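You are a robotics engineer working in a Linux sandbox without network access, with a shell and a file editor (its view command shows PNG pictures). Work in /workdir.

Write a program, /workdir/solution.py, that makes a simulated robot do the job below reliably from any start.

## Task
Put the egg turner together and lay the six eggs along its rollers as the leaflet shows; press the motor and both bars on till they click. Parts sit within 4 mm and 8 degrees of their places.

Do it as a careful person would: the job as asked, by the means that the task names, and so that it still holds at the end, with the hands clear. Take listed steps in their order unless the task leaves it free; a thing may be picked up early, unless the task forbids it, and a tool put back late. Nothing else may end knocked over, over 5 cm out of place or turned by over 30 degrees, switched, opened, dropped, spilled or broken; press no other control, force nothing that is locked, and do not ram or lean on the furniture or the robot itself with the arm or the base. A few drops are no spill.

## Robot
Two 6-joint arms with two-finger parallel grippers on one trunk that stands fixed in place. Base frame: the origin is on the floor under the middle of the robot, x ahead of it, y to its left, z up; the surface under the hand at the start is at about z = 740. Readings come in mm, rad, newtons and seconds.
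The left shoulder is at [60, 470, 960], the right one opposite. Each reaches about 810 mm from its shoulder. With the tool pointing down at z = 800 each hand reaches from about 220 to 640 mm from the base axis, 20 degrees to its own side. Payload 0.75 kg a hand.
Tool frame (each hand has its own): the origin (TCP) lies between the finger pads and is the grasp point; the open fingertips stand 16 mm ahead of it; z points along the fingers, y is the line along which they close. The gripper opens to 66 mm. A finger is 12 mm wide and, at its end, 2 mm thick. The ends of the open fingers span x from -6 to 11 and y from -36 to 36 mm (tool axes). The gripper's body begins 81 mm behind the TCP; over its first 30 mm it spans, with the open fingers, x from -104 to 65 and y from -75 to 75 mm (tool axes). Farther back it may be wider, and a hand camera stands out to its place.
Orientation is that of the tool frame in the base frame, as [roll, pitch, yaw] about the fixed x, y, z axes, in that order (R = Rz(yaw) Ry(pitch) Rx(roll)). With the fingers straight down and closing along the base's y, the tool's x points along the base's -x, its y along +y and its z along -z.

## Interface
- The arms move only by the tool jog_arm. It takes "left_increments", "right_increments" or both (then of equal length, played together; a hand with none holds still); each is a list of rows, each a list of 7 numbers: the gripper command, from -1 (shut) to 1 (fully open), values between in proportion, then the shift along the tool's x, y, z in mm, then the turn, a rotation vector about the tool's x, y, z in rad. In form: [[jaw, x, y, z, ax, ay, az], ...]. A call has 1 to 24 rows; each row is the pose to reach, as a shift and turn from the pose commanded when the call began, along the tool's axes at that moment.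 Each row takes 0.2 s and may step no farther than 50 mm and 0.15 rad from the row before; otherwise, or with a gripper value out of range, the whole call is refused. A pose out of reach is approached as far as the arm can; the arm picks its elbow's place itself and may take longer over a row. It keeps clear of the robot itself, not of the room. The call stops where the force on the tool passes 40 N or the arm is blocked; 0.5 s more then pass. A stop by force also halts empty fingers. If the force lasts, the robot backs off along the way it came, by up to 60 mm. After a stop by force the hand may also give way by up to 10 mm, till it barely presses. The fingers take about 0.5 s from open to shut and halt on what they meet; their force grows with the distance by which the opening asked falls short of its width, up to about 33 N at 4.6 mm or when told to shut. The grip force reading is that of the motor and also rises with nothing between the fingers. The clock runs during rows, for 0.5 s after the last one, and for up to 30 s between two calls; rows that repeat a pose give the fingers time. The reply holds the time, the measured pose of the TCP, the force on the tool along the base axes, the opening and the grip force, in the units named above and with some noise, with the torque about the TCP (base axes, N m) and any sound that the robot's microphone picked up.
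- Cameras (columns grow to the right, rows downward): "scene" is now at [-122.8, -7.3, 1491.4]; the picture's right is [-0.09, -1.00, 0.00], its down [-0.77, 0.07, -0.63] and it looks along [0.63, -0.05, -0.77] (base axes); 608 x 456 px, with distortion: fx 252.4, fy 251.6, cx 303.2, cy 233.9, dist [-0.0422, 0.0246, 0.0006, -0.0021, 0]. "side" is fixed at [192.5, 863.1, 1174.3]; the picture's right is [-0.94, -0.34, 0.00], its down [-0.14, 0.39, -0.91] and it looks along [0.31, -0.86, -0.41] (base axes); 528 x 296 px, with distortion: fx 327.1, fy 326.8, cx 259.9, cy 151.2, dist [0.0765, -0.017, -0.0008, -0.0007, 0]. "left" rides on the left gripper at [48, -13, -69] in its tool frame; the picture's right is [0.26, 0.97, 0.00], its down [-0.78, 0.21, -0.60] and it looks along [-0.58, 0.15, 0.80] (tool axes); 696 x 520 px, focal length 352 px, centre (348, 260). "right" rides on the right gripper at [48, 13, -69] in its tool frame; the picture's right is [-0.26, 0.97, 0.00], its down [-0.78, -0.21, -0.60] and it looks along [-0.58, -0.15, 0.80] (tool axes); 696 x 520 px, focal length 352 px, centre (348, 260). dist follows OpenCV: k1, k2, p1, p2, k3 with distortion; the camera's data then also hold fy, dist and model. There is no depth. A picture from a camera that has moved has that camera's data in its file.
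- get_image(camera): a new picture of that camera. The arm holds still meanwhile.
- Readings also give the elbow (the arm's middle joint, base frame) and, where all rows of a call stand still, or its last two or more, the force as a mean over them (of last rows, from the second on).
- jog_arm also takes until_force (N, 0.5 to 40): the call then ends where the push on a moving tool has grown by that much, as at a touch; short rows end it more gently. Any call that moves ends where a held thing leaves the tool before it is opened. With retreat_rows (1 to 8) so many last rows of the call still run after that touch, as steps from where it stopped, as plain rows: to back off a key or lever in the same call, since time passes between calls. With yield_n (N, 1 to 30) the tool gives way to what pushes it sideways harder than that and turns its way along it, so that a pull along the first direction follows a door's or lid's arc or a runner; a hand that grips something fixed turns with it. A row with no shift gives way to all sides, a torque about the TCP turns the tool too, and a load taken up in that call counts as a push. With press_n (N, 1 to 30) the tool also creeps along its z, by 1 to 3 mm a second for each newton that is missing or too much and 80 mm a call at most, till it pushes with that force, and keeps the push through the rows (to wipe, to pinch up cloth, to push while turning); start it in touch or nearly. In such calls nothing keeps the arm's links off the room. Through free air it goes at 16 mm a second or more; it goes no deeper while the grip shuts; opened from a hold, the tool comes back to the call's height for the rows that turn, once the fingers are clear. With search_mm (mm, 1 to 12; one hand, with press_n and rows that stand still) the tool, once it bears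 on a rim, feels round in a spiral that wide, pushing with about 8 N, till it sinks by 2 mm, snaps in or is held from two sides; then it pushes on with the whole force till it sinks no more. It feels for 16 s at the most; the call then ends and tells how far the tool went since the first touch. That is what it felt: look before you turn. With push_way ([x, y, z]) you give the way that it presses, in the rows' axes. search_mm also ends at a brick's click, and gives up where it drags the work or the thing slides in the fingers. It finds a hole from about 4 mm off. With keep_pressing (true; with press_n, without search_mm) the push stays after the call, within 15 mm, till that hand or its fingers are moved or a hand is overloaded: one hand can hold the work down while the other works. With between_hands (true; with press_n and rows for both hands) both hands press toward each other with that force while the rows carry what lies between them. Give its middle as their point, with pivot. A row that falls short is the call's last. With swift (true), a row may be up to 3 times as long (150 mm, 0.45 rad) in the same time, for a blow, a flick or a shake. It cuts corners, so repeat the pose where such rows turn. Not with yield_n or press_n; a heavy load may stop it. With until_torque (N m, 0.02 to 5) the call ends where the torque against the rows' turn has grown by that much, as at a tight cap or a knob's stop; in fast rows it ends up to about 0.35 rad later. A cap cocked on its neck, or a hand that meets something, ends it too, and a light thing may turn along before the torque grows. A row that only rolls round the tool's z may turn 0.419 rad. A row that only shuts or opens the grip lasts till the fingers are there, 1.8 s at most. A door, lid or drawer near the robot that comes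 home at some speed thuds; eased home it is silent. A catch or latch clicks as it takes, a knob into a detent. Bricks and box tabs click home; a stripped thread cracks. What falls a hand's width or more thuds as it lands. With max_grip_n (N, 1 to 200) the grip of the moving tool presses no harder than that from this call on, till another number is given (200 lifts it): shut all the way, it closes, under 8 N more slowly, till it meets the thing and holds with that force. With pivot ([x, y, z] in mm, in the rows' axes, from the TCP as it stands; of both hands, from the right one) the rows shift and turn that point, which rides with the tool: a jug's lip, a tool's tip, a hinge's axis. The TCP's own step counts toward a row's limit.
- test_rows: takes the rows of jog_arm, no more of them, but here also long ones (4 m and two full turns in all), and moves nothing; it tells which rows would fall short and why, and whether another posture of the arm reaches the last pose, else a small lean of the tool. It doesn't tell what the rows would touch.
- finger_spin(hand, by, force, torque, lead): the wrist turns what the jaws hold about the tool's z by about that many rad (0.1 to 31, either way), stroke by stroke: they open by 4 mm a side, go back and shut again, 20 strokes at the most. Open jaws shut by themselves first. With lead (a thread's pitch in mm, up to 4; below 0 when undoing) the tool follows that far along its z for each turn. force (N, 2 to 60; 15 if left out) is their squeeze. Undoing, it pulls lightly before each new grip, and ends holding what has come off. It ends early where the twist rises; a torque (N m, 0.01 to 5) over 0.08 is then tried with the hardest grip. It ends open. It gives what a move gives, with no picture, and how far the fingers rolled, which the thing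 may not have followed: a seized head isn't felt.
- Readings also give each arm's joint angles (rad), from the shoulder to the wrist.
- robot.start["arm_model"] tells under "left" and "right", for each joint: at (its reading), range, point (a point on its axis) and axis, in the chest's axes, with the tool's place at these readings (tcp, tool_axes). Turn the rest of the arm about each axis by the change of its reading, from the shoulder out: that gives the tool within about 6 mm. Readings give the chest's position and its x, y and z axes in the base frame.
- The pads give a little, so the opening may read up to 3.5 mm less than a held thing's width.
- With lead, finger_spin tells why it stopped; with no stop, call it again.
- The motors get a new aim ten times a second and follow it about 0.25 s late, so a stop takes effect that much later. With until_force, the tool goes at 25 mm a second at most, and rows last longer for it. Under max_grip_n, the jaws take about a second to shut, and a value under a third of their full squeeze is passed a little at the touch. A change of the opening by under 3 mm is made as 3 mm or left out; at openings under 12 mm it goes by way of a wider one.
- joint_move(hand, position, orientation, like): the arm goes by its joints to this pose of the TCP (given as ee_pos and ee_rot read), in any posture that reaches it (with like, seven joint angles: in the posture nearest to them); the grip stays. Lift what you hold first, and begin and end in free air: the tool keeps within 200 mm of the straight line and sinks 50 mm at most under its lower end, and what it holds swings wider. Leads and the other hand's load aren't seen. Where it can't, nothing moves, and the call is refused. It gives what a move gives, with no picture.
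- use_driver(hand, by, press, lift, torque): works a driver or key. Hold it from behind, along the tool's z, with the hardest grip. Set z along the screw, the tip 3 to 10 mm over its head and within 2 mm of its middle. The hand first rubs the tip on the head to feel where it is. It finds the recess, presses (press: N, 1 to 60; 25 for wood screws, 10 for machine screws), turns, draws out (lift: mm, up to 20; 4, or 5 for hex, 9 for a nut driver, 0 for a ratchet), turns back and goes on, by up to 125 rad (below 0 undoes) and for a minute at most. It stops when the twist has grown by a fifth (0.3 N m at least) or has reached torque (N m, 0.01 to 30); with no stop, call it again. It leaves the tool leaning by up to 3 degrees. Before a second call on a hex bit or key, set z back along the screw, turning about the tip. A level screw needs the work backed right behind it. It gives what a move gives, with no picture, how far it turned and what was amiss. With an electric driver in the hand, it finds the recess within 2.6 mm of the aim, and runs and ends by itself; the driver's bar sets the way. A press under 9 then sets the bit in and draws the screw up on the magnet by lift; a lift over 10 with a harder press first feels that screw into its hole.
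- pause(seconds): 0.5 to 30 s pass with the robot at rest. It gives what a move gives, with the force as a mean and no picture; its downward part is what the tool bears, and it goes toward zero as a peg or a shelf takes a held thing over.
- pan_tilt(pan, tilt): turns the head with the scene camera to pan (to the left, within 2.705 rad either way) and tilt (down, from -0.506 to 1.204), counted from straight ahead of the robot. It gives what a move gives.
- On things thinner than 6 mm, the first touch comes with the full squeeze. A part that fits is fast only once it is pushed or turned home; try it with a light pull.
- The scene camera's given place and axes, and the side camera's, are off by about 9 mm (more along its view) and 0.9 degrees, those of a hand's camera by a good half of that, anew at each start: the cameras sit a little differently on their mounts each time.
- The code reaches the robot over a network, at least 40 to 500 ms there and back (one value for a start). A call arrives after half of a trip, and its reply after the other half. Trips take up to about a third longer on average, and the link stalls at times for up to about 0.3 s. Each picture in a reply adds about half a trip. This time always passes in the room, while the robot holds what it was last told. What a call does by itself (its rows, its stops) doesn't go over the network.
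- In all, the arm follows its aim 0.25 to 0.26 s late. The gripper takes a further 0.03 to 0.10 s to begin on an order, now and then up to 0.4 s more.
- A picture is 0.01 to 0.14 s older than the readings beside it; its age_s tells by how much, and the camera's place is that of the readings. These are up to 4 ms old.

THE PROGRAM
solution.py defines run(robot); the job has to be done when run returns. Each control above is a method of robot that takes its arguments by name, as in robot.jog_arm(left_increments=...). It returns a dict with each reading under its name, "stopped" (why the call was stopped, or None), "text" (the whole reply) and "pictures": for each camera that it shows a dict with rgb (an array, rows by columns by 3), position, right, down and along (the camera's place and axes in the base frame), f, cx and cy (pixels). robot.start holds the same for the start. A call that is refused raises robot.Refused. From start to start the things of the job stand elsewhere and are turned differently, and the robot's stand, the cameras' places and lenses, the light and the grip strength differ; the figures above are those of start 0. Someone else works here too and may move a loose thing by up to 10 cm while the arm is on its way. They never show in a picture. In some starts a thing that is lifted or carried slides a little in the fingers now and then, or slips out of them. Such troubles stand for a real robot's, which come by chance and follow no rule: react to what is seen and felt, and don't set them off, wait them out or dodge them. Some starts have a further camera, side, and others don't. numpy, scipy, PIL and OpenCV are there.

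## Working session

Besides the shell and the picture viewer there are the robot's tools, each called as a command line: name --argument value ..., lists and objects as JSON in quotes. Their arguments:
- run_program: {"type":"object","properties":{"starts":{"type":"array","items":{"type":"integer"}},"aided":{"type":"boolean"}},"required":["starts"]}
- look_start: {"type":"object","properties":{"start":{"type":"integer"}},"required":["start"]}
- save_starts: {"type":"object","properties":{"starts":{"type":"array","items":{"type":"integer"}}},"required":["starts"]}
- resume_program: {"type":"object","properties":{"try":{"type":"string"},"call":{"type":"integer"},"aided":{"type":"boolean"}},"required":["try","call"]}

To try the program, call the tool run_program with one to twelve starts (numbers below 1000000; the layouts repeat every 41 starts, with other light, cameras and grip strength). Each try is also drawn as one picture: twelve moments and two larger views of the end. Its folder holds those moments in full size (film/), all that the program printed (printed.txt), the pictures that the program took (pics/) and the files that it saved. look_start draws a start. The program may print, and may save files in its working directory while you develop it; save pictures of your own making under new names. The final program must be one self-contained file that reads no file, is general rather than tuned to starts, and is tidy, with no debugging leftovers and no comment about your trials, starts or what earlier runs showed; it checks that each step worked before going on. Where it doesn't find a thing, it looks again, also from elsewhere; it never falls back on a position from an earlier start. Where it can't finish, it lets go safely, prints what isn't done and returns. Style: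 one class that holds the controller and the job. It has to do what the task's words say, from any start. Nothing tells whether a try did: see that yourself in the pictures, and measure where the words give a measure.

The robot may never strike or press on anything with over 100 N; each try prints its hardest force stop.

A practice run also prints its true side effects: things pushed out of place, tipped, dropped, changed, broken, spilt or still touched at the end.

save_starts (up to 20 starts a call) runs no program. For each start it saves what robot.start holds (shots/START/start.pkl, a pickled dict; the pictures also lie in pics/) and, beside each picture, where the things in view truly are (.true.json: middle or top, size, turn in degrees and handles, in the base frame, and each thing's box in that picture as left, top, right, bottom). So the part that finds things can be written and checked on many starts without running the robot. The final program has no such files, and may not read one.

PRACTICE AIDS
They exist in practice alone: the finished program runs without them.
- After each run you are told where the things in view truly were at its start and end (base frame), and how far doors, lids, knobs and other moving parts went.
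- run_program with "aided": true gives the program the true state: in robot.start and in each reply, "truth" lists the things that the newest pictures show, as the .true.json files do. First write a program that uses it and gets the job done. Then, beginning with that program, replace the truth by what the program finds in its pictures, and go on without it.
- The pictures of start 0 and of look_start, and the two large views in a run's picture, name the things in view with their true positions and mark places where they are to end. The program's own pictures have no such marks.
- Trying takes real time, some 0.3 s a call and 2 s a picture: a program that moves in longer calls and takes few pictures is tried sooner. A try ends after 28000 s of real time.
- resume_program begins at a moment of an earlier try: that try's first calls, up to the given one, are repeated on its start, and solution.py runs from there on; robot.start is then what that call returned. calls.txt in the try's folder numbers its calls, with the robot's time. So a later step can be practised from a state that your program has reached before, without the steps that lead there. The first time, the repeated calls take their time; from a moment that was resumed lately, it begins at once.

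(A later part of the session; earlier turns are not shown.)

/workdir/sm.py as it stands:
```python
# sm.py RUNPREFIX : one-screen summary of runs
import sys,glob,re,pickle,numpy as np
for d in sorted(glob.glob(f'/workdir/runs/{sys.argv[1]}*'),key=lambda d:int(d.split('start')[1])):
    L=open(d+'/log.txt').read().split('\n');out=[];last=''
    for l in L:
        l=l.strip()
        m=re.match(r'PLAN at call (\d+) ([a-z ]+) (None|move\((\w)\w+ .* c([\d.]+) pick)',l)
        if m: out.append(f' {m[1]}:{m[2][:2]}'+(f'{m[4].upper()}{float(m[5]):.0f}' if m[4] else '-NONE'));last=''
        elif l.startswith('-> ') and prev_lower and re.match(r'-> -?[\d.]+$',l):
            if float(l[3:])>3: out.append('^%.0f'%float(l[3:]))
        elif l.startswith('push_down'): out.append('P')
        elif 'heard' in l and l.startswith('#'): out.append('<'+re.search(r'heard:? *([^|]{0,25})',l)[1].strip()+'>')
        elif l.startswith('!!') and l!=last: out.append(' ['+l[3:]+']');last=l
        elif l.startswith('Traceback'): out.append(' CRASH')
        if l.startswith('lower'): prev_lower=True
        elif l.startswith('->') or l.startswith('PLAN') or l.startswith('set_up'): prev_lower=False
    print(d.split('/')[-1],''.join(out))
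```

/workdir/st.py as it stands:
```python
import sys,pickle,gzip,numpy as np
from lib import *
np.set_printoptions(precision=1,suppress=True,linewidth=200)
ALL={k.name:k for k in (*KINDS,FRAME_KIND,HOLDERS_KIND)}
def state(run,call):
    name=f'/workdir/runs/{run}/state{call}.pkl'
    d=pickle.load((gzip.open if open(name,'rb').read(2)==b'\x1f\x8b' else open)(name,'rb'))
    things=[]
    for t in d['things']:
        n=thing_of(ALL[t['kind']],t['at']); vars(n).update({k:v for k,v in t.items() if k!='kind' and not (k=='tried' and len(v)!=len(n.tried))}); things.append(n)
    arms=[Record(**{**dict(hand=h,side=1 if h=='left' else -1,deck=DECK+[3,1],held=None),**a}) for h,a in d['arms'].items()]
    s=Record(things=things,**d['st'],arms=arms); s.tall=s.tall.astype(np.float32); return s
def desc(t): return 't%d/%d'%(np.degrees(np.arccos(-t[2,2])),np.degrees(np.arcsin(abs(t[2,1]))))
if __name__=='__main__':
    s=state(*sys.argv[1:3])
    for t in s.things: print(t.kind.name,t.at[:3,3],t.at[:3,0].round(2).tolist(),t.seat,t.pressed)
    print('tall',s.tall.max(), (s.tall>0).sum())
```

run_program --starts '[31,32,34,35,36,37,38,24]' --aided true

```text
start 31: the program ran to its end; ended at 1670 s after 791 calls; force stops 0; side effects: none; picture: runs/038_start31/film.png
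truly, at the start (base frame, mm): egg roller middle [421.0, 365.0, 763.0], turned 142.0 degrees; egg roller middle [443.0, 248.0, 768.0], turned -90.0 degrees; egg roller middle [443.0, 201.0, 768.0], turned -90.0 degrees; egg roller middle [443.0, 152.0, 768.0], turned -90.0 degrees; idler gear middle [632.0, 222.0, 753.0], turned 141.0 degrees; idler gear middle [545.0, 389.0, 753.0], turned 132.0 degrees; idler gear middle [635.0, 335.0, 753.0], turned 63.0 degrees; dial thermometer middle [658.0, -348.0, 758.0], turned 27.0 degrees; pullet egg middle [621.0, -486.0, 760.0], turned -143.0 degrees; pullet egg middle [648.0, -252.0, 760.0], turned -101.0 degrees; pullet egg middle [648.0, -132.0, 760.0], turned 131.0 degrees; pullet egg middle [546.0, -254.0, 768.0], turned -90.0 degrees; pullet egg middle [441.0, -256.0, 767.0], turned 121.0 degrees; pullet egg middle [397.0, -355.0, 759.0], turned 82.0 degrees; turner motor middle [335.0, -266.0, 761.0], turned -166.0 degrees; wide gear bar middle [281.0, -62.0, 747.0], turned -86.0 degrees
truly, at the end (base frame, mm): egg roller middle [450.0, -8.0, 768.0], turned -90.0 degrees; egg roller middle [449.0, 48.0, 768.0], turned -90.0 degrees; egg roller middle [449.0, -120.0, 768.0], turned -90.0 degrees; egg roller middle [448.0, -64.0, 768.0], turned -90.0 degrees; idler gear middle [523.0, -36.0, 768.0], turned -91.0 degrees; idler gear middle [523.0, -92.0, 768.0], turned -90.0 degrees; idler gear middle [525.0, 20.0, 768.0], turned 90.0 degrees; dial thermometer middle [561.0, 24.0, 769.0], turned -180.0 degrees; pullet egg middle [473.0, 20.0, 786.0], turned -90.0 degrees; pullet egg middle [474.0, -92.0, 786.0], turned -90.0 degrees; pullet egg middle [407.0, -92.0, 786.0], turned -90.0 degrees; pullet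 egg middle [473.0, -36.0, 786.0], turned -90.0 degrees; pullet egg middle [406.0, 20.0, 786.0], turned -90.0 degrees; pullet egg middle [407.0, -36.0, 786.0], turned 90.0 degrees; turner motor middle [547.0, -148.0, 769.0], turned -90.0 degrees; wide gear bar middle [524.0, -50.0, 792.0], turned 90.0 degrees
Done.
calls 791 views 150 t 1670.3 cpu 104 MB 367

start 32: the program ran to its end; ended at 1506 s after 660 calls; force stops 0; side effects: none; picture: runs/038_start32/film.png
truly, at the start (base frame, mm): egg roller middle [443.0, 247.0, 768.0], turned -90.0 degrees; egg roller middle [443.0, 198.0, 768.0], turned -90.0 degrees; egg roller middle [635.0, 167.0, 758.0], turned -177.0 degrees; egg roller middle [443.0, 102.0, 768.0], turned -90.0 degrees; idler gear middle [513.0, 345.0, 753.0], turned -96.0 degrees; idler gear middle [634.0, 310.0, 753.0], turned 120.0 degrees; idler gear middle [462.0, 329.0, 753.0], turned -141.0 degrees; dial thermometer middle [419.0, -376.0, 758.0], turned -135.0 degrees; pullet egg middle [651.0, -100.0, 760.0], turned -94.0 degrees; pullet egg middle [326.0, -255.0, 759.0], turned -53.0 degrees; pullet egg middle [539.0, -566.0, 760.0], turned -59.0 degrees; pullet egg middle [645.0, -219.0, 760.0], turned 37.0 degrees; pullet egg middle [501.0, -365.0, 767.0], turned 145.0 degrees; pullet egg middle [630.0, -435.0, 760.0], turned -103.0 degrees; turner motor middle [294.0, -312.0, 761.0], turned 31.0 degrees; wide gear bar middle [296.0, -116.0, 747.0], turned -95.0 degrees
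truly, at the end (base frame, mm): egg roller middle [449.0, -59.0, 768.0], turned -90.0 degrees; egg roller middle [449.0, -115.0, 768.0], turned -90.0 degrees; egg roller middle [635.0, 167.0, 758.0], turned -177.0 degrees; egg roller middle [448.0, -171.0, 768.0], turned -90.0 degrees; idler gear middle [525.0, -87.0, 768.0], turned -90.0 degrees; idler gear middle [524.0, -31.0, 768.0], turned 90.0 degrees; idler gear middle [524.0, -143.0, 768.0], turned 90.0 degrees; dial thermometer middle [419.0, -376.0, 758.0], turned -135.0 degrees; pullet egg middle [651.0, -100.0, 760.0], turned -94.0 degrees; pullet egg middle [326.0, -255.0, 759.0], turned -53.0 degrees; pullet egg middle [539.0, -566.0, 760.0], turned -59.0 degrees; pullet egg middle [645.0, -219.0, 760.0], turned 37.0 degrees; pullet egg middle [501.0, -365.0, 767.0], turned 145.0 degrees; pullet egg middle [630.0, -435.0, 760.0], turned -103.0 degrees; turner motor middle [294.0, -312.0, 761.0], turned 31.0 degrees; wide gear bar middle [296.0, -116.0, 747.0], turned -95.0 degrees
Trouble: no roller is seen that can be reached
Trouble: no roller is seen that can be reached
Trouble: no roller is seen that can be reached
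Trouble: no roller is seen that can be reached
Trouble: no roller is seen that can be reached
Trouble: no roller is seen that can be reached
Trouble: no roller is seen that can be reached
Not done: roller, motor, wide bar, narrow bar, thermometer, egg
calls 660 views 180 t 1505.7 cpu 163 MB 376

start 34: the program ran to its end; ended at 1249 s after 546 calls; force stops 0; side effects: none; picture: runs/038_start34/film.png
truly, at the start (base frame, mm): egg roller middle [443.0, 297.0, 768.0], turned -90.0 degrees; egg roller middle [443.0, 248.0, 768.0], turned -90.0 degrees; egg roller middle [443.0, 201.0, 768.0], turned -90.0 degrees; egg roller middle [443.0, 152.0, 768.0], turned -90.0 degrees; idler gear middle [630.0, 118.0, 753.0], turned -5.0 degrees; idler gear middle [634.0, 14.0, 753.0], turned 125.0 degrees; idler gear middle [623.0, 368.0, 753.0], turned 129.0 degrees; dial thermometer middle [332.0, -446.0, 758.0], turned 151.0 degrees; pullet egg middle [641.0, -130.0, 760.0], turned -116.0 degrees; pullet egg middle [433.0, -397.0, 768.0], turned 169.0 degrees; pullet egg middle [535.0, -521.0, 760.0], turned 96.0 degrees; pullet egg middle [456.0, -509.0, 760.0], turned -75.0 degrees; pullet egg middle [706.0, -355.0, 760.0], turned -149.0 degrees; pullet egg middle [620.0, -294.0, 760.0], turned 175.0 degrees; turner motor middle [303.0, -240.0, 761.0], turned 157.0 degrees; wide gear bar middle [312.0, -38.0, 747.0], turned -88.0 degrees
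truly, at the end (base frame, mm): egg roller middle [443.0, 297.0, 768.0], turned -90.0 degrees; egg roller middle [443.0, 248.0, 768.0], turned -90.0 degrees; egg roller middle [443.0, 201.0, 768.0], turned -90.0 degrees; egg roller middle [443.0, 152.0, 768.0], turned -90.0 degrees; idler gear middle [630.0, 118.0, 753.0], turned -5.0 degrees; idler gear middle [525.0, 6.0, 768.0], turned -98.0 degrees; idler gear middle [517.0, -50.0, 768.0], turned 81.0 degrees; dial thermometer middle [332.0, -446.0, 758.0], turned 151.0 degrees; pullet egg middle [641.0, -130.0, 760.0], turned -116.0 degrees; pullet egg middle [433.0, -397.0, 768.0], turned 169.0 degrees; pullet egg middle [535.0, -521.0, 760.0], turned 96.0 degrees; pullet egg middle [456.0, -509.0, 760.0], turned -75.0 degrees; pullet egg middle [706.0, -355.0, 760.0], turned -149.0 degrees; pullet egg middle [620.0, -294.0, 760.0], turned 175.0 degrees; turner motor middle [303.0, -240.0, 761.0], turned 157.0 degrees; wide gear bar middle [307.0, -38.0, 747.0], turned -90.0 degrees
Trouble: the idler gear slipped out of the fingers
Trouble: the idler gear is not where it was
Trouble: the right hand met something on its way
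Trouble: the fingers met something beside the idler gear
Trouble: the fingers met something beside the idler gear
Trouble: the fingers met something beside the idler gear
Trouble: the fingers met something beside the idler gear
Not done: idler gear, roller, motor, wide bar, narrow bar, thermometer, egg
calls 546 views 158 t 1248.6 cpu 162 MB 461

start 35: the program ran to its end; ended at 878 s after 369 calls; force stops 0; side effects: none; picture: runs/038_start35/film.png
truly, at the start (base frame, mm): egg roller middle [393.0, 247.0, 768.0], turned -90.0 degrees; egg roller middle [393.0, 198.0, 768.0], turned -90.0 degrees; egg roller middle [393.0, 151.0, 768.0], turned -90.0 degrees; egg roller middle [523.0, 389.0, 758.0], turned -70.0 degrees; idler gear middle [563.0, -27.0, 753.0], turned 108.0 degrees; idler gear middle [424.0, 45.0, 752.0], turned -116.0 degrees; idler gear middle [372.0, 336.0, 753.0], turned 4.0 degrees; dial thermometer middle [592.0, -411.0, 758.0], turned -95.0 degrees; pullet egg middle [255.0, -504.0, 760.0], turned 179.0 degrees; pullet egg middle [504.0, -303.0, 767.0], turned 76.0 degrees; pullet egg middle [593.0, -141.0, 760.0], turned -92.0 degrees; pullet egg middle [349.0, -285.0, 760.0], turned -64.0 degrees; pullet egg middle [591.0, -319.0, 760.0], turned 42.0 degrees; pullet egg middle [344.0, -497.0, 760.0], turned -1.0 degrees; turner motor middle [251.0, -314.0, 761.0], turned 36.0 degrees; wide gear bar middle [260.0, -122.0, 747.0], turned -86.0 degrees
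truly, at the end (base frame, mm): egg roller middle [393.0, 247.0, 768.0], turned -90.0 degrees; egg roller middle [393.0, 198.0, 768.0], turned -90.0 degrees; egg roller middle [393.0, 151.0, 768.0], turned -90.0 degrees; egg roller middle [523.0, 389.0, 758.0], turned -70.0 degrees; idler gear middle [473.0, -142.0, 768.0], turned 91.0 degrees; idler gear middle [475.0, -30.0, 768.0], turned 90.0 degrees; idler gear middle [193.0, 454.0, 752.0], turned -31.0 degrees; dial thermometer middle [592.0, -411.0, 758.0], turned -95.0 degrees; pullet egg middle [255.0, -504.0, 760.0], turned 179.0 degrees; pullet egg middle [504.0, -303.0, 767.0], turned 76.0 degrees; pullet egg middle [593.0, -141.0, 760.0], turned -92.0 degrees; pullet egg middle [349.0, -285.0, 760.0], turned -64.0 degrees; pullet egg middle [591.0, -319.0, 760.0], turned 42.0 degrees; pullet egg middle [344.0, -497.0, 760.0], turned -1.0 degrees; turner motor middle [251.0, -314.0, 761.0], turned 36.0 degrees; wide gear bar middle [260.0, -122.0, 747.0], turned -86.0 degrees
Trouble: the idler gear is not where it was
Trouble: the idler gear is not where it was
Trouble: the left arm was stopped
Trouble: the left arm was stopped
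Trouble: the left arm was stopped
Trouble: the left arm was stopped
Trouble: the left arm was stopped
Trouble: the left arm was stopped
Trouble: the left arm was stopped
Not done: idler gear, roller, motor, wide bar, narrow bar, thermometer, egg
calls 369 views 99 t 877.9 cpu 150 MB 468

start 36: the program ran to its end; ended at 1974 s after 860 calls; force stops 0; side effects: none; picture: runs/038_start36/film.png
truly, at the start (base frame, mm): egg roller middle [519.0, 504.0, 758.0], turned 27.0 degrees; egg roller middle [443.0, 349.0, 768.0], turned -90.0 degrees; egg roller middle [443.0, 301.0, 768.0], turned -90.0 degrees; egg roller middle [443.0, 253.0, 768.0], turned -90.0 degrees; idler gear middle [651.0, 148.0, 753.0], turned 38.0 degrees; idler gear middle [627.0, 317.0, 753.0], turned 132.0 degrees; idler gear middle [417.0, 457.0, 753.0], turned -130.0 degrees; dial thermometer middle [633.0, -271.0, 758.0], turned -106.0 degrees; pullet egg middle [631.0, -361.0, 760.0], turned -131.0 degrees; pullet egg middle [306.0, -369.0, 760.0], turned -141.0 degrees; pullet egg middle [632.0, -97.0, 760.0], turned -84.0 degrees; pullet egg middle [462.0, -409.0, 760.0], turned -171.0 degrees; pullet egg middle [514.0, -154.0, 767.0], turned 66.0 degrees; pullet egg middle [654.0, -168.0, 760.0], turned 158.0 degrees; turner motor middle [368.0, -188.0, 761.0], turned -98.0 degrees; wide gear bar middle [283.0, 63.0, 747.0], turned -91.0 degrees
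truly, at the end (base frame, mm): egg roller middle [447.0, -20.0, 768.0], turned -90.0 degrees; egg roller middle [448.0, 148.0, 768.0], turned -90.0 degrees; egg roller middle [447.0, 92.0, 768.0], turned -90.0 degrees; egg roller middle [448.0, 36.0, 768.0], turned -90.0 degrees; idler gear middle [525.0, 120.0, 768.0], turned 90.0 degrees; idler gear middle [524.0, 64.0, 768.0], turned 90.0 degrees; idler gear middle [524.0, 8.0, 768.0], turned -90.0 degrees; dial thermometer middle [561.0, 124.0, 769.0], turned -2.0 degrees; pullet egg middle [473.0, 120.0, 786.0], turned -90.0 degrees; pullet egg middle [407.0, 120.0, 786.0], turned -90.0 degrees; pullet egg middle [408.0, 64.0, 786.0], turned -89.0 degrees; pullet egg middle [473.0, 64.0, 786.0], turned -90.0 degrees; pullet egg middle [472.0, 8.0, 786.0], turned -90.0 degrees; pullet egg middle [407.0, 8.0, 787.0], turned -90.0 degrees; turner motor middle [547.0, -48.0, 769.0], turned -90.0 degrees; wide gear bar middle [524.0, 50.0, 792.0], turned 90.0 degrees
Done.
calls 860 views 164 t 1973.8 cpu 100 MB 364

start 37: the program ran to its end; ended at 2363 s after 991 calls; force stops 0; side effects: none; picture: runs/038_start37/film.png
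truly, at the start (base frame, mm): egg roller middle [443.0, 247.0, 768.0], turned -90.0 degrees; egg roller middle [443.0, 199.0, 768.0], turned -90.0 degrees; egg roller middle [443.0, 151.0, 768.0], turned -90.0 degrees; egg roller middle [443.0, 103.0, 768.0], turned -90.0 degrees; idler gear middle [322.0, 233.0, 752.0], turned -124.0 degrees; idler gear middle [650.0, 232.0, 753.0], turned 89.0 degrees; idler gear middle [620.0, 278.0, 753.0], turned 109.0 degrees; dial thermometer middle [519.0, -350.0, 766.0], turned -142.0 degrees; pullet egg middle [400.0, -337.0, 759.0], turned 93.0 degrees; pullet egg middle [553.0, -547.0, 760.0], turned -61.0 degrees; pullet egg middle [642.0, -278.0, 760.0], turned -55.0 degrees; pullet egg middle [628.0, -187.0, 760.0], turned 158.0 degrees; pullet egg middle [435.0, -369.0, 768.0], turned 11.0 degrees; pullet egg middle [383.0, -540.0, 760.0], turned -129.0 degrees; turner motor middle [305.0, -297.0, 761.0], turned 65.0 degrees; wide gear bar middle [275.0, -94.0, 747.0], turned -89.0 degrees
truly, at the end (base frame, mm): egg roller middle [449.0, -2.0, 768.0], turned -90.0 degrees; egg roller middle [449.0, -58.0, 768.0], turned -90.0 degrees; egg roller middle [447.0, -170.0, 768.0], turned -90.0 degrees; egg roller middle [449.0, -114.0, 768.0], turned -90.0 degrees; idler gear middle [523.0, -30.0, 768.0], turned -90.0 degrees; idler gear middle [523.0, -86.0, 768.0], turned 90.0 degrees; idler gear middle [523.0, -142.0, 768.0], turned -90.0 degrees; dial thermometer middle [560.0, -26.0, 769.0], turned -142.0 degrees; pullet egg middle [472.0, -30.0, 786.0], turned 91.0 degrees; pullet egg middle [472.0, -142.0, 786.0], turned -90.0 degrees; pullet egg middle [408.0, -86.0, 786.0], turned -90.0 degrees; pullet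 egg middle [406.0, -142.0, 786.0], turned -90.0 degrees; pullet egg middle [471.0, -85.0, 786.0], turned -90.0 degrees; pullet egg middle [406.0, -30.0, 786.0], turned -90.0 degrees; turner motor middle [547.0, -198.0, 769.0], turned -90.0 degrees; wide gear bar middle [524.0, -100.0, 792.0], turned 90.0 degrees
Trouble: no idler gear is seen that can be reached
Trouble: no idler gear is seen that can be reached
Trouble: the thermometer is not where it was
Done.
calls 991 views 219 t 2363.2 cpu 207 MB 380

start 38: the program ran to its end; ended at 2093 s after 843 calls; force stops 0; side effects: none; picture: runs/038_start38/film.png
truly, at the start (base frame, mm): egg roller middle [443.0, 347.0, 768.0], turned -90.0 degrees; egg roller middle [468.0, 431.0, 758.0], turned -98.0 degrees; egg roller middle [443.0, 251.0, 768.0], turned -90.0 degrees; egg roller middle [443.0, 203.0, 768.0], turned -90.0 degrees; idler gear middle [641.0, 417.0, 753.0], turned 100.0 degrees; idler gear middle [621.0, -19.0, 753.0], turned -62.0 degrees; idler gear middle [626.0, 163.0, 753.0], turned -71.0 degrees; dial thermometer middle [339.0, -284.0, 758.0], turned 123.0 degrees; pullet egg middle [414.0, -165.0, 759.0], turned 132.0 degrees; pullet egg middle [360.0, -406.0, 760.0], turned -62.0 degrees; pullet egg middle [629.0, -90.0, 760.0], turned -95.0 degrees; pullet egg middle [641.0, -201.0, 760.0], turned 20.0 degrees; pullet egg middle [667.0, -316.0, 760.0], turned -41.0 degrees; pullet egg middle [438.0, -456.0, 760.0], turned -24.0 degrees; turner motor middle [318.0, -186.0, 761.0], turned -120.0 degrees; wide gear bar middle [307.0, -2.0, 747.0], turned -86.0 degrees
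truly, at the end (base frame, mm): egg roller middle [448.0, 99.0, 768.0], turned -90.0 degrees; egg roller middle [449.0, 42.0, 768.0], turned -90.0 degrees; egg roller middle [449.0, -14.0, 768.0], turned -90.0 degrees; egg roller middle [449.0, -70.0, 768.0], turned -90.0 degrees; idler gear middle [524.0, 14.0, 768.0], turned 92.0 degrees; idler gear middle [525.0, 71.0, 768.0], turned -90.0 degrees; idler gear middle [524.0, -42.0, 768.0], turned 89.0 degrees; dial thermometer middle [561.0, 74.0, 769.0], turned 93.0 degrees; pullet egg middle [472.0, 14.0, 786.0], turned -90.0 degrees; pullet egg middle [407.0, 14.0, 786.0], turned -90.0 degrees; pullet egg middle [407.0, -42.0, 786.0], turned -90.0 degrees; pullet egg middle [473.0, -42.0, 786.0], turned -90.0 degrees; pullet egg middle [473.0, 70.0, 786.0], turned -90.0 degrees; pullet egg middle [407.0, 70.0, 786.0], turned -90.0 degrees; turner motor middle [547.0, -98.0, 769.0], turned -90.0 degrees; wide gear bar middle [524.0, 0.0, 792.0], turned -90.0 degrees
Done.
calls 843 views 160 t 2092.6 cpu 106 MB 369

start 24: the program ran to its end; ended at 2371 s after 902 calls; force stops 0; side effects: none; picture: runs/038_start24/film.png
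truly, at the start (base frame, mm): egg roller middle [400.0, 384.0, 758.0], turned -85.0 degrees; egg roller middle [443.0, 199.0, 768.0], turned -90.0 degrees; egg roller middle [443.0, 151.0, 768.0], turned -90.0 degrees; egg roller middle [443.0, 103.0, 768.0], turned -90.0 degrees; idler gear middle [623.0, 4.0, 753.0], turned 78.0 degrees; idler gear middle [605.0, 308.0, 753.0], turned 1.0 degrees; idler gear middle [615.0, 51.0, 753.0], turned 171.0 degrees; dial thermometer middle [429.0, -520.0, 758.0], turned -3.0 degrees; pullet egg middle [433.0, -291.0, 768.0], turned -30.0 degrees; pullet egg middle [290.0, -296.0, 760.0], turned -7.0 degrees; pullet egg middle [319.0, -545.0, 760.0], turned -18.0 degrees; pullet egg middle [575.0, -298.0, 768.0], turned 9.0 degrees; pullet egg middle [299.0, -423.0, 759.0], turned 67.0 degrees; pullet egg middle [501.0, -411.0, 768.0], turned 144.0 degrees; turner motor middle [356.0, -323.0, 761.0], turned -165.0 degrees; wide gear bar middle [284.0, -96.0, 747.0], turned -90.0 degrees
truly, at the end (base frame, mm): egg roller middle [448.0, -1.0, 768.0], turned -90.0 degrees; egg roller middle [449.0, -58.0, 768.0], turned -90.0 degrees; egg roller middle [448.0, -170.0, 768.0], turned -90.0 degrees; egg roller middle [448.0, -114.0, 768.0], turned -90.0 degrees; idler gear middle [524.0, -86.0, 768.0], turned 90.0 degrees; idler gear middle [523.0, -30.0, 768.0], turned -91.0 degrees; idler gear middle [524.0, -142.0, 768.0], turned -90.0 degrees; dial thermometer middle [561.0, -26.0, 769.0], turned 131.0 degrees; pullet egg middle [471.0, -86.0, 787.0], turned -90.0 degrees; pullet egg middle [407.0, -30.0, 786.0], turned -90.0 degrees; pullet egg middle [473.0, -142.0, 786.0], turned -90.0 degrees; pullet egg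 middle [407.0, -86.0, 787.0], turned -90.0 degrees; pullet egg middle [407.0, -142.0, 786.0], turned -89.0 degrees; pullet egg middle [472.0, -30.0, 786.0], turned -90.0 degrees; turner motor middle [547.0, -198.0, 769.0], turned -90.0 degrees; wide gear bar middle [524.0, -100.0, 792.0], turned 90.0 degrees
Trouble: the fingers met something beside the idler gear
Trouble: the idler gear is not in the fingers
Trouble: the idler gear is not where it was
Trouble: the fingers met something beside the idler gear
Done.
calls 902 views 174 t 2370.3 cpu 169 MB 422
```

```bash
cd /workdir && python sm.py 038 2>&1 | cut -c1-900; cat src/h_plan.py | cut -c1-200
```

```text
038_start24  70:idR28^13^13 [the fingers met something beside the idler gear] [STEP Trouble the fingers met something beside the idler gear] 88:idL36 [the idler gear is not in the fingers] [STEP Trouble the idler gear is not in the fingers] 106:idR27 [the idler gear is not where it was] [STEP Lost the idler gear is not where it was] 170:idL4 202:idR21^9^9 [the fingers met something beside the idler gear] [STEP Trouble the fingers met something beside the idler gear] 220:idR30 251:idR1 277:idL10 309:idR0 350:roR3 378:roR7 407:roL2 443:roL1 479:moR0P<snap> 534:wiR1P<snap> 590:naL1P<snap> 652:thR3 698:egR1 728:egR0 758:egR0 790:egR0 827:egR0 856:egR0
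038_start31  73:idL4 106:idL3 135:idR27 166:idL6 209:roL4 241:roL2 272:roL1 306:roL1 341:moR0P<snap> 401:wiR2P^4<snap> 458:naL1P<snap> 519:thR14 550:thL4 591:egR3 620:egR1 650:egR1 680:egR1 714:egR2 747:egR4
038_start32  70:idL4 102:idR27 133:idL4 164:idR28 194:idL4 236:roR3 263:roR9 287:roL4 317:roL2 351:ro-NONE [STEP Lost no roller is seen that can be reached] 401:ro-NONE [STEP Lost no roller is seen that can be reached] 453:ro-NONE [STEP Lost no roller is seen that can be reached] 503:ro-NONE [STEP Lost no roller is seen that can be reached] 556:ro-NONE [STEP Lost no roller is seen that can be reached] 608:ro-NONE [STEP Lost no roller is seen that can be reached] 658:ro-NONE [STEP Lost no roller is seen that can be reached]
038_start34  71:idL8 110:idL6 135:idR28 [the idler gear slipped out of the fingers] [STEP Lost the idler gear slipped out of the fingers] 285:idR50 [the idler gear is not where it was] [STEP Lost the idler gear is not where it was] 423:idR37 [the right hand met something on its way] [STEP Trouble the right hand met something on its way] 451:idR1 479:idR40^4^3 [the fingers met something beside the idler gear] [STEP Trouble the fingers met something beside the idler gear] 497:idR41^3^3 [the fingers met something beside the idler gear] [STEP Trouble the fingers met something beside the idler gear] 512:idR41^3^3 [the fingers met something beside the idler gear] [STEP Trouble the fingers met something beside the idler gear] 529:idR45^3^3 [the fingers met something beside the idler gear] [STEP Trouble the fingers met something beside the idler gear]
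038_start35  71:idR4 99:idL3 [the idler gear is not where it was] [STEP Lost the idler gear is not where it was] 158:idL4 [the idler gear is not where it was] [STEP Lost the idler gear is not where it was] 257:idL4 288:idL32 [the left arm was stopped] [STEP Trouble the left arm was stopped] 299:idL22 [the left arm was stopped] [STEP Trouble the left arm was stopped] 310:idL23 [the left arm was stopped] [STEP Trouble the left arm was stopped] 320:idL24 [the left arm was stopped] [STEP Trouble the left arm was stopped] 331:idL25 [the left arm was stopped] [STEP Trouble the left arm was stopped] 343:idL28 [the left arm was stopped] [STEP Trouble the left arm was stopped] 354:idL26 [the left arm was stopped] [STEP Trouble the left arm was stopped]
038_start36  72:idL2 103:idL3 133:idL4 177:roL1 211:roL1 239:roL0 265:roL0 299:moR2P<snap> 358:wiL2P<snap> 415:naL0P<snap> 470:thR10 499:thL1 537:egR7 569:egR3 599:egL9 631:egR3 663:egL10 699:egR4 738:egR2 769:egR7 816:egL1
038_start37  70:idL5 101:idR37 134:idL12 162:idL4 188:id-NONE [STEP Lost no idler gear is seen that can be reached] 237:id-NONE [STEP Lost no idler gear is seen that can be reached] 289:idR55 315:idL20 344:idL4 377:roR3 409:roR7 435:roL2 465:roL1 500:moR0P<snap> 553:wiR1P<snap> 607:naL1P<snap> 667:thR3 [the thermometer is not where it was] [STEP Lost the thermometer is not where it was] 725:thR15 752:thR5 793:egR1 824:egR0 853:egR0 884:egR0 915:egR1 946:egR7
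038_start38  74:idL7 106:idL5 134:idR16 168:idL2 208:roL2 241:roL1 267:roL1 297:roL0 335:moR1P<snap> 390:wiR3P^4<snap> 448:naL0P<snap> 501:thR11 534:thL2^11 591:egR7 624:egR3 655:egR2 687:egR1 723:egR2 756:egR3 803:egL2


# ---------------------------------------------------------------- planning moves

MOST_TILT, MOST_SIDE_TILT = np.radians([57, 38])
MARGINS = ((4, 8, 0.0), (2, 8, 0.7), (1, 4, 2.5), (0, 2, 8.0))  # beside the fingertips, beside the rest, cost
EASY, FEASIBLE = 10.0, 60.0
TABLE_EDGE = -228.0  # the table's near edge, from the racks' origin
NO_MOVE = Record(cost=np.inf)


def headroom(ground, arm, tools, openings, close, wide):
    """How far each tool pose must rise for the gripper to clear the ground."""
    lifts = [lift(ground, tools, BODY, wide, wide, arm.deck)]
    for side in (-1, 1):
        moved = tools.copy()
        moved[:, :3, 3] += tools[:, :3, 1] * np.reshape(side * openings / 2, (-1, 1))
        lifts.append(lift(ground, moved, FINGER_END * [1, side, 1], close, 0.3 * close, arm.deck))
        lifts.append(lift(ground, moved, FINGER_REST * [1, side, 1], wide, wide / 2, arm.deck))
    return np.max(lifts, 0)


def approaches(own, at, arm, ground, grasps, drops=(0, 0)):
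    """For each grasp the best way to have the tool at a part: cost, tool pose, opening, and lift within drops."""
    tools = ((at @ own.turns)[:, None] @ np.array([grasp.at for grasp in grasps])).reshape(-1, 4, 4)
    widths = np.tile([grasp.width for grasp in grasps], len(own.turns))
    tilt, aside = np.arccos(np.clip(-tools[:, 2, 2], -1, 1)), np.arcsin(np.minimum(np.abs(tools[:, 2, 1]), 1))
    awkward = wobble(arm, tools) + (tilt / 0.6) ** 2 + (aside / 0.4) ** 2
    live = np.nonzero(np.isfinite(awkward) & (tilt < MOST_TILT) & (aside < MOST_SIDE_TILT))[0]
    best = np.tile([np.inf, 0, 0], (len(tools), 1))
    for close, wide, penalty in MARGINS:
        beaten = best[:, 0].reshape(len(own.turns), -1).min(0)
        live = live[awkward[live] + penalty < beaten[live % len(grasps)]]
        if len(live):
            opening = (widths[live] + 2 * close + 4) / np.cos(aside[live]) + 10 * np.tan(aside[live])
            opening = np.minimum(opening, FULL_OPENING)
            up = np.max([headroom(ground, arm, tools[live], gap, close, wide) for gap in (opening, widths[live])], 0)
            up = np.maximum(up, drops[0])
            cost = awkward[live] + penalty + (up / (drops[1] + 1)) ** 2 * (drops[1] > 0) + 10 * np.maximum(up - drops[1], 0)
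            better = cost < best[live, 0]
            best[live[better]] = np.c_[cost, opening, up][better]
    chosen = best[:, 0].reshape(len(own.turns), -1).argmin(0) * len(grasps) + np.arange(len(grasps))
    return [Record(cost=best[k, 0], tool=tools[k], opening=best[k, 1], lift=best[k, 2]) for k in chosen]


def cheapest(options):
    return min(options, key=lambda option: option.cost, default=NO_MOVE)


def picks_of(own, at, ground, arms):
    return {arm: approaches(own, at, arm, ground, own.grasps) for arm in arms}


def drops_of(own, seat):
    """From how high a part may be let go: a seat guides it, a free spot does not."""
    return own.least_drop, 2 if seat is None else own.most_drop


def places_of(own, goal, ground, arms, seat=None):
    return {arm: approaches(own, goal, arm, ground, own.grasps, drops_of(own, seat)) for arm in arms}


def best_move(thing, picks, places, goal, seat=None):
    """The cheapest way for one hand to take a thing and set it down at a goal, which may be a seat."""
    return cheapest(
        Record(cost=picks[arm][k].cost + places[arm][k].cost + grasp.cost + thing.tried[k], arm=arm, thing=thing,
               goal=goal, seat=seat, grasp=k, pick=picks[arm][k], place=places[arm][k])
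        for arm in picks for k, grasp in enumerate(thing.kind.grasps) if seat is None or not grasp.rough)


def free_spots(thing, ground, holders, handlers, least_way=0):
    """Level places where a part can be put down with room all round, the most promising first.

    Each of the handlers gives, for a move to or from such a place, what the move's other end costs each arm.
    """
    own = thing.kind
    spots = np.array([holders @ pose((x, y, level), spin(Z * np.radians(yaw))) @ rest
                      for rest, level in product(own.rests[:own.stable], (0, FLOOR))
                      for yaw in range(0, 1 if abs(rest[2, 0]) > 0.99 else 360 if own.flip is None else 180, 45)
                      for x, y in product(range(-180, 181, 35), range(-560, 561, 40))
                      if not level or np.ptp(own.skin, axis=0).max() < 60])
    places = spread_out(spots, own.skin[::4])
    level, wider = places[..., 2].min(1), places + 0.5 * (places - spots[:, None, :3, 3])
    from_edge = places[..., 0].min(1) - holders[0, 3] - TABLE_EDGE
    way = np.linalg.norm((spots - thing.at)[:, :2, 3], axis=1)
    free = ((under(ground, places, 12).max(1) < level + 2) & (under(ground, wider, 0).min(1) > level - 3)
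            & (from_edge > 25) & (way >= least_way))
    cost = 2 * (under(ground, places, 24).max(1) > level + 12) + np.maximum(110 - from_edge, 0) / 25 + way / 500
    for costs in handlers:
        reach = {arm: np.linalg.norm(spots[:, :2, 3] - SHOULDER[arm.hand][:2], axis=1) for arm in costs}
        cost = cost + np.min([costs[arm] + (np.maximum(np.abs(reach[arm] - 420) - 100, 0) / 50) ** 2 for arm in costs], 0)
    order = np.argsort(np.where(free, cost, np.inf))[:min(48, free.sum())]
    return [Record(at=spots[k], cost=max(110 - from_edge[k], 0) / 25) for k in order]


def by_free_spot(thing, ground, holders, picks, onward=()):
    """The best move of a thing to a free spot, counting what it then costs to one of the onward goals.

    With no such goals the thing is only in the way, and goes well away from where it lies.
    """
    def least(tables):
        return {arm: min(cheapest(table[arm]).cost for table in tables) for arm in picks}

    best = NO_MOVE
    handlers = [least([picks])] + ([least([goal.places for goal in onward])] if onward else [])
    for spot in free_spots(thing, ground, holders, handlers, 0 if onward else 180):
        move = best_move(thing, picks, places_of(thing.kind, spot.at, ground, picks), spot.at)
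        move.cost += spot.cost + 6
        if onward and move.cost < best.cost:
            again = picks_of(thing.kind, spot.at, ground, picks)
            move.cost += cheapest(best_move(thing, again, goal.places, goal.at, goal.seat) for goal in onward).cost
        best = cheapest([best, move])
    return best


def ease(picks):
    return cheapest(way for ways in picks.values() for way in ways).cost


def make_room(thing, things, tall, arms):
    """The move of a loose neighbour after which a thing would be much easier to take, if there is one."""
    def picks_without(moved, *gone):
        return picks_of(moved.kind, moved.at, ground_of(tall, things, moved, *gone), arms)

    now = min(ease(picks_without(thing)), 2 * FEASIBLE)
    for other in things[2:]:
        if other is not thing and other.seat is None and np.linalg.norm((other.at - thing.at)[:2, 3]) < 200:
            gain = now - ease(picks_without(thing, other))
            if gain > EASY:
                move = by_free_spot(other, ground_of(tall, things, other), things[1].at, picks_without(other))
                if move.cost < min(gain, FEASIBLE):
                    return move
    return None


def fetch_early(things, tall, arms):
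    """The move of a part that would be much harder to take once those before it are in place, if there is one."""
    built = [thing_of(own, things[0].at @ seat) for own in KINDS for seat in own.seats]
    for thing in (thing for thing in things[2:] if thing.seat is None and thing.kind is not KINDS[0]):
        own = thing.kind
        before = [part for part in built if KINDS.index(part.kind) < KINDS.index(own)]
        later = ease(picks_of(own, thing.at, ground_of(tall, things[:2] + before), arms))
        if later > 2 * EASY:
            picks = picks_of(own, thing.at, ground_of(tall, things, thing), arms)
            if ease(picks) < later - EASY:
                move = by_free_spot(thing, ground_of(tall, things + built, thing), things[1].at, picks)
                if move.cost < min(later, FEASIBLE):
                    return move
    return None


def plan(own, things, tall, arms):
    """The next move toward filling a kind's seats, hardest first: straight there, from a filled seat, or by a free spot."""
    def goal_at(seat, ground):
        at = things[0].at @ own.seats[seat]
        return Record(seat=seat, at=at, places=places_of(own, at, ground, arms, seat))

    def move_to(thing, goal):
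        return best_move(thing, picks[thing], goal.places, goal.at, goal.seat)

    mine = [thing for thing in things if thing.kind is own]
    loose = [thing for thing in mine if thing.seat is None]
    empty = [seat for seat in range(len(own.seats)) if all(thing.seat != seat for thing in mine)]
    picks, goals = {}, {}
    for thing in mine:
        ground = ground_of(tall, things, thing)
        picks[thing], goals[thing] = picks_of(own, thing.at, ground, arms), [goal_at(seat, ground) for seat in empty]
    for thing in sorted(loose, key=lambda thing: -ease(picks[thing])):
        alone = ease(picks_of(own, thing.at, ground_of(tall, things, *loose), arms))
        if 5 < ease(picks[thing]) < min(FEASIBLE, alone + 3):
            loose = [thing]
            break
    options = [cheapest(move_to(thing, goals[thing][k]) for thing in loose) for k in range(len(empty))]
    for seated in (thing for thing in mine if thing.seat is not None and max(move.cost for move in options) > 6):
        refill = cheapest(move_to(thing, goal_at(seated.seat, ground_of(tall, things, seated, thing))) for thing in loose)
        for k, goal in enumerate(goals[seated]):
            move = move_to(seated, goal)
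            move.cost += 5 + refill.cost
            options[k] = cheapest([options[k], move])
    best = max((move for move in options if move.cost < EASY), key=lambda move: move.cost, default=cheapest(options))
    for thing in loose if best.cost >= EASY else ():
        best = cheapest([best, by_free_spot(thing, ground_of(tall, things, thing), things[1].at, picks[thing], goals[thing])])
    for thing in loose if best.cost > 2 * EASY else ():
        move = make_room(thing, things, tall, arms)
        if move:
            return move
    return best if best.cost < FEASIBLE else None
```

View /workdir/runs/038_start32/film.png

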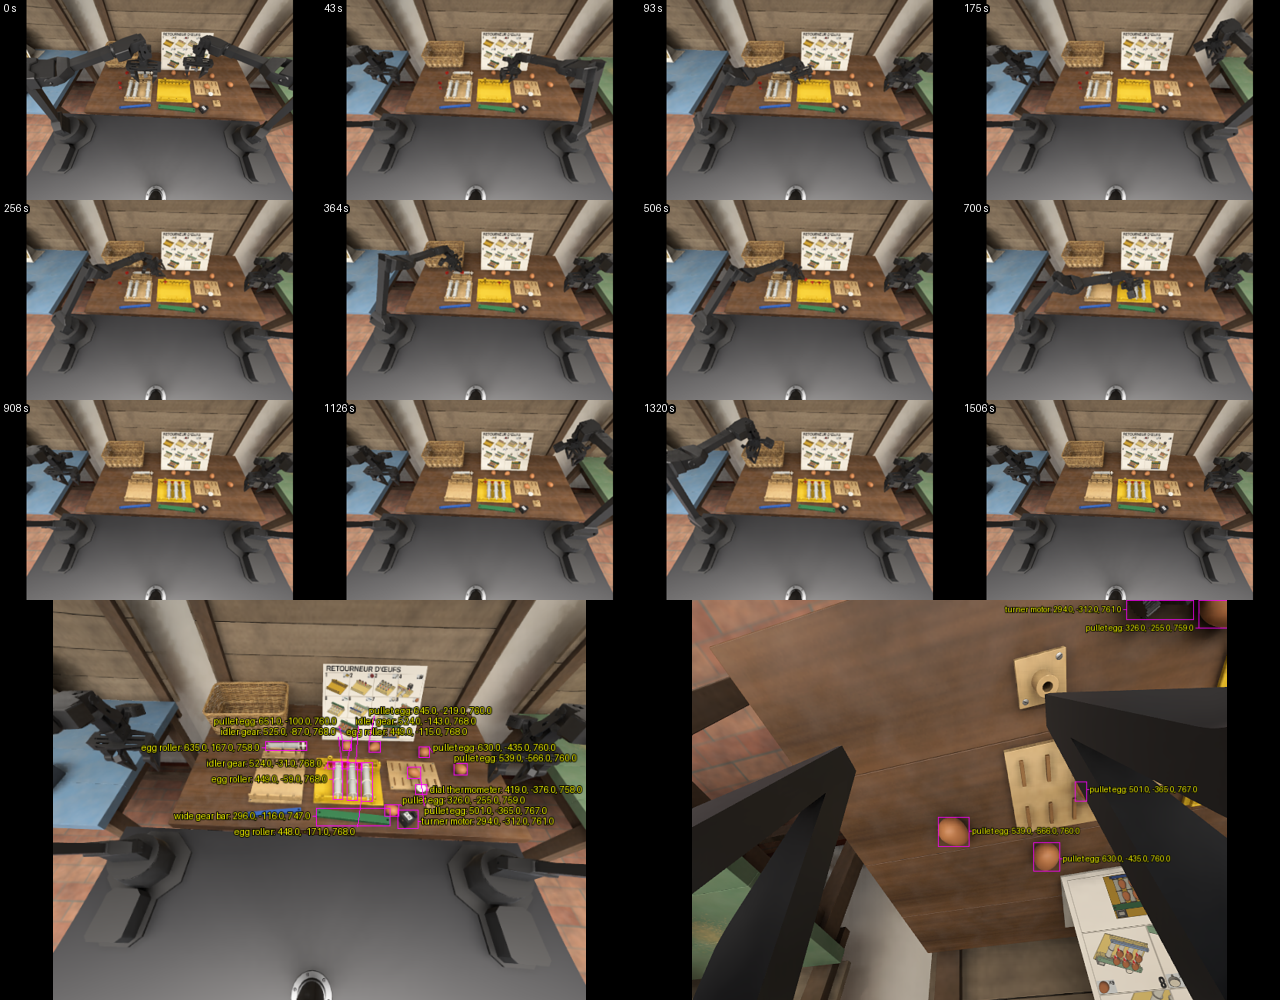

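```bash
cd /workdir && cat why.py && python st.py 038_start32 351 | head -30 && python why.py 038_start32 351 roller 2>&1 | tail -30; cat src/f_kinds.py | cut -c1-200
```

```text
from st import *
import sys
run,call,name=sys.argv[1:4]
s=state(run,call);own=[k for k in KINDS if k.name.startswith(name)][0]
print('frame',s.frame[:3,3])
for t in s.things:
    if t.kind is own:
        print(t.at[:3,3],t.at[:3,0].round(2).tolist(),t.seat)
        if t.seat is None:
            g=ground_of(s.tall,s.things,t)
            print('   near',[(o.kind.name,o.at[:3,3].round().tolist()) for o in s.things if o is not t and np.linalg.norm((o.at-t.at)[:2,3])<90])
            for h in s.arms:
                p=approaches(own,t.at,h,g,own.grasps);k=np.argmin([x.cost for x in p]);print('   pick',h.hand,k,'%.1f'%p[k].cost,desc(p[k].tool),'l%.1f'%p[k].lift, 'n',sum(x.cost<60 for x in p))
                for j,seat in enumerate(own.seats):
                    if all(o.seat!=j for o in s.things if o.kind is own):
                        p=approaches(own,s.frame@seat,h,g,own.grasps,(own.least_drop,own.most_drop));k=np.argmin([x.cost for x in p]);print('      place',j,k,'%.1f'%p[k].cost,desc(p[k].tool),'l%.1f'%p[k].lift,'n',sum(x.cost<60 for x in p))
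frame [ 467.3 -101.   740. ] [1.0, -0.0, 0.0] None False
holders [ 467.8 -100.2  740. ] [1.0, -0.0, 0.0] None False
wide bar [ 296.6 -114.4  741.9] [1.0, -0.09, -0.02] None False
narrow bar [298.7 185.1 740.1] [0.99, 0.15, -0.0] None False
roller [637.6 167.  758. ] [0.05, -1.0, -0.0] None False
roller [ 449.9 -171.1  768.2] [1.0, -0.0, 0.0] 0 False
roller [450.1 -59.7 768.4] [1.0, -0.0, -0.0] 2 False
roller [ 450.1 -115.7  768.3] [1.0, -0.01, -0.0] 1 False
egg [ 646.2 -219.6  759.7] [-0.61, 0.79, 0.02] None False
egg [ 654.  -101.   759.5] [0.99, -0.11, -0.03] None False
egg [ 630.7 -435.8  759.9] [0.97, -0.23, -0.04] None False
egg [ 502.  -365.4  766.2] [-0.5, -0.87, -0.01] None False
egg [ 539.2 -566.9  759.6] [0.83, 0.55, -0.0] None False
egg [ 328.4 -254.9  762.6] [0.72, 0.69, 0.0] None False
idler gear [526.5 -86.5 768. ] [1.0, 0.01, -0.0] 1 False
idler gear [525.9 -31.  768. ] [1.0, 0.02, -0.0] 2 False
idler gear [ 525.3 -143.   768. ] [1.0, 0.01, -0.0] 0 False
motor [ 288.3 -301.9  740.8] [-0.51, 0.86, 0.03] None False
thermometer [ 419.1 -376.3  766. ] [0.09, -0.02, 1.0] None False
tall 330.0 41149
frame [ 467.3 -101.   740. ]
[637.6 167.  758. ] [0.05, -1.0, -0.0] None
   near []
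   pick left 8 76.1 t16/7 l6.6 n 0
      place 3 22 0.4 t7/7 l0.5 n 22
   pick right 0 inf t0/0 l0.0 n 0
      place 3 22 0.4 t7/7 l0.5 n 20
[ 449.9 -171.1  768.2] [1.0, -0.0, 0.0] 0
[450.1 -59.7 768.4] [1.0, -0.0, -0.0] 2
[ 450.1 -115.7  768.3] [1.0, -0.01, -0.0] 1


# ---------------------------------------------------------------- the kinds of part and how to take them

def pitched(degrees):
    return spin(Y * np.radians(degrees))


def grips(point, closing, leans, depth, width, cost=0.0, lean_cost=0.0, pointing=-Z, rough=False):
    """Grasps whose fingertips reach depth beyond point, leaning about the closing line, with the camera either side.

    A rough grasp only serves to move a part to where it can be taken well.
    """
    found = []
    for lean, side in product(leans, (-1, 1)):
        ahead, across = spin(closing * np.radians(lean)) @ pointing, side * closing
        axes = np.c_[np.cross(across, ahead), across, ahead]
        found.append(Record(at=pose(point + ahead * depth - axes @ PAD, axes), width=width, rough=rough,
                            cost=cost + lean_cost * (lean / 30) ** 2))
    return found


def bar_grips(half_width):
    """Upright grasps, deep or shallow, and slanting ones for a bar that lies close before the robot's deck."""
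    found = [grasp for y in (0, -20, 20, -40, 40, -56, 56) for lean in range(-40, 41, 10) for grasp in grips(
        np.array([0, y, 4.5 + abs(lean) / 12]), X, [lean], 0, 2 * half_width, (y / 35) ** 2, 0.2)]
    for y, (height, cost) in product((0, -30, 30), ((7, 1.5), (9, 4))):
        found += grips(np.array([0, y, height]), X, [0], 0, 2 * half_width, (y / 35) ** 2 + cost)
    for y, rise in product((0, -30, 30), (1.5, 2.3, 3, 3.6)):
        slant = spin(Y * np.arctan2(rise, half_width))
        found += grips(np.array([0, y, 3.2 + 1.5 * rise]), slant @ X, [0], 0, 2 * np.hypot(half_width, rise),
                       (y / 35) ** 2 + rise ** 2 / 3, pointing=slant @ -Z, rough=True)
    return found


def kind(name, model, colour, seats, grasps, rests, engage, most_drop, **options):
    """Rests are the poses in which a part lies on the table. It meets its seat from engage mm above it."""
    defaults = dict(round=False, flip=None, force=200, clicks=False, least_drop=0.5, leeway=4, lean=0.02, askew=0.12, stable=1,
                    noise=0.07, yaw_step=30, middle=np.zeros(3), body=model, long=False,
                    asides=((0, 0), (0, 0), (0, 1.2), (0, -1.2), (1.2, 0), (-1.2, 0), (0, 2.2), (0, -2.2)))
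    own = Record(name=name, model=model, colour=colour, seats=seats, grasps=grasps, rests=rests, engage=engage,
                 most_drop=most_drop, **{**defaults, **options})
    rolls = [pose(axes=spin(X * roll)) for roll in np.radians(np.arange(0, 360, 7.5) if own.round else [0])]
    own.turns = np.array(rolls + ([own.flip @ roll for roll in rolls] if own.flip is not None else []))
    own.skin = np.concatenate([points[::len(points) // 90 + 1] for points in (
        outline(own.body, Y * 1e4)[0], outline(own.body, Z * 1e4)[0], own.body.corners)])
    return own


HALF_TURN = pose(axes=spin(Z * np.pi))
IDLER = kind(
    "idler gear", shape(rod(-13, 13, 4), rod(-5.5, 5.5, 15.25)), "red", body=shape(rod(-13, 13, 4), rod(-5.5, 5.5, 13.4)),
    seats=[pose((GEAR_LINE, y, AXLE_HEIGHT)) for y in SLOTS[1::2]],
    grasps=grips(np.zeros(3), X, [0], -6, 11) + grips(np.zeros(3), X, [0], -9, 11, 0.8)
    + grips(np.zeros(3), Y, range(-50, 51, 10), 2.5, 27, 0.8, 0.1)
    + [grasp for skew, depth, width, cost in ((25, 6, 26, 8), (50, 6, 26, 8), (75, 6, 26, 8), (10, 0, 26, 14), (35, 0, 26, 16),
                                              (75, -8, 14, 12), (58, -7, 18, 18))
       for grasp in grips(np.zeros(3), spin(Z * np.radians(skew)) @ Y, range(10, 180, 20), depth, width, cost, rough=True)],
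    rests=[pose(Z * 13.4), pose(Z * 12.4, pitched(49))], engage=23, most_drop=13, round=True, flip=HALF_TURN, yaw_step=20,
    lean=0.12, noise=0.2)
ROLLER = kind(
    "roller", build_roller(), "white",
    seats=[pose((GEAR_LINE - 76.1, y, AXLE_HEIGHT)) for y in SLOTS[::2]],
    grasps=[grasp for x, leans in ((10, [0]), (-26, [0]), (18, [-15, 15]), (-34, [-15, 15]), (25, [-30, 30]),
                                   (-41, [-30, 30]), (38, [0]), (-54, [0]))
            for grasp in grips(X * x, Y, leans, 5, 28, (x / 45) ** 2, 0.3)],
    rests=[pose(Z * 18), pose(Z * AXLE_HEIGHT)], engage=24, most_drop=8, round=True, yaw_step=5, lean=0.06, askew=0.044)
MOTOR = kind(
    "motor", build_motor(), "black",
    seats=[pose((91.8, MOTOR_SLOT, FLOOR))],
    grasps=[grasp for lean in (-50, -45, *range(-40, 41, 10), 45, 50)
            for grasp in grips(np.array([lean / 8, 0, 29 + abs(lean) / 8]), Y, [lean], 4, 44, 0, 0.2)
            + grips(np.array([lean / 5, 0, 37]), Y, [lean], 4, 44, 1.5, 0.2)
            + grips(np.array([0, -lean / 5, 35 + abs(lean) / 25]), X, [lean], 2, 34, 0.8, 0.2)],
    rests=[pose()], engage=29, most_drop=2, clicks=True, yaw_step=20, middle=Z * 33)
GEAR_BAR, FRONT_BAR = (kind(
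    name, build_bar(half_width, pegs), colour,
    seats=[pose(np.mean(pegs, 0))],
    grasps=bar_grips(half_width),
    rests=[pose()], engage=12, most_drop=2, flip=HALF_TURN, clicks=True, yaw_step=4, middle=Z * 10, long=True, leeway=5.5,
    askew=0.048, asides=((0, 0), (0, 1.8), (0, -1.8), (0, 0), (0, 3.4), (0, -3.4), (1.2, 0), (-1.2, 0), (0, 5), (0, -5)))
    for name, half_width, pegs, colour in (("wide bar", 15, FAR_PEGS, "green"), ("narrow bar", 8.1, NEAR_PEGS, "blue")))
THERMOMETER = kind(
    "thermometer", build_thermometer(), "white",
    seats=[upright(*TUBE, 35.6)],
    grasps=grips(X * 6, Y, range(0, 181, 10), 3.5, 40, pointing=-X),
    rests=[upright(0, 0, 25), pose(Z * 20), pose(Z * 12, pitched(90)), pose(Z * 16.8, pitched(-33))], stable=2,
    engage=26, most_drop=14, round=True, middle=X * 6, leeway=10, lean=0.1, askew=0.3, noise=0.2)
EGG = kind(
    "egg", build_egg(), "shell",
    seats=[pose((x, y, 47)) for x in (7.3, -58.4) for y in SLOTS[1::2]],
    grasps=grips(X * -3, Y, range(-50, 51, 10), 4, 40, 0, 0.3) + grips(X * -3, Y, range(-50, 51, 10), 2.2, 40, 1, 0.3)
    + grips(np.zeros(3), X, [0], 4, 53, 1, rough=True)
    + [grasp for skew in np.radians([20, 45, 68, 79, 101, 112, 135, 160]) for grasp in grips(
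        np.zeros(3), spin(Z * skew) @ Y, [-45, 45], 5.5, 40 + 13 * np.sin(skew) ** 2, 4 + 4 * np.sin(2 * skew) ** 2, rough=True)],
    rests=[pose(Z * 19.8)], engage=14, most_drop=3.5, round=True, force=9, least_drop=1)
KINDS = (IDLER, ROLLER, MOTOR, GEAR_BAR, FRONT_BAR, THERMOMETER, EGG)
FRAME_KIND = kind("frame", FRAME, "yellow", [], [], [pose()], 0, 0, yaw_step=5, middle=Z * FLOOR)
HOLDERS_KIND = kind("holders", HOLDERS, "wood", [], [], [pose()], 0, 0, yaw_step=360, middle=Z * FLOOR)


def upturned(own, at):
    """Of the poses that a round part shows alike, the one whose z is nearest to up."""
    return pose(at[:3, 3], along(at[:3, 0], Z if abs(at[2, 0]) < 0.95 else -X)) if own.round else at


def misfit(own, at, goal):
    """The step from a part's pose to the nearest pose that looks like the goal."""
    steps = [offset(at, end) for end in ([goal] if own.flip is None else [goal, goal @ own.flip])]
    if own.round:
        ways = [goal[:3, 0]] if own.flip is None else [goal[:3, 0], -goal[:3, 0]]
        steps = [np.r_[steps[0][:3], unit(np.cross(at[:3, 0], way)) * np.arccos(np.clip(at[:3, 0] @ way, -1, 1))] for way in ways]
    return min(steps, key=lambda step: np.linalg.norm(step[3:]))


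def seat_of(own, at, frame):
    """The number of the seat in which a part lies, if any. One that clicks may still stand proud of it."""
    for k, seat in enumerate(own.seats):
        step = misfit(own, at, frame @ seat)
        if np.linalg.norm(step[:2]) < 3.2 and -(7 if own.clicks else 4) < step[2] < 4 and np.linalg.norm(step[3:]) < own.askew:
            return k
    return None
```

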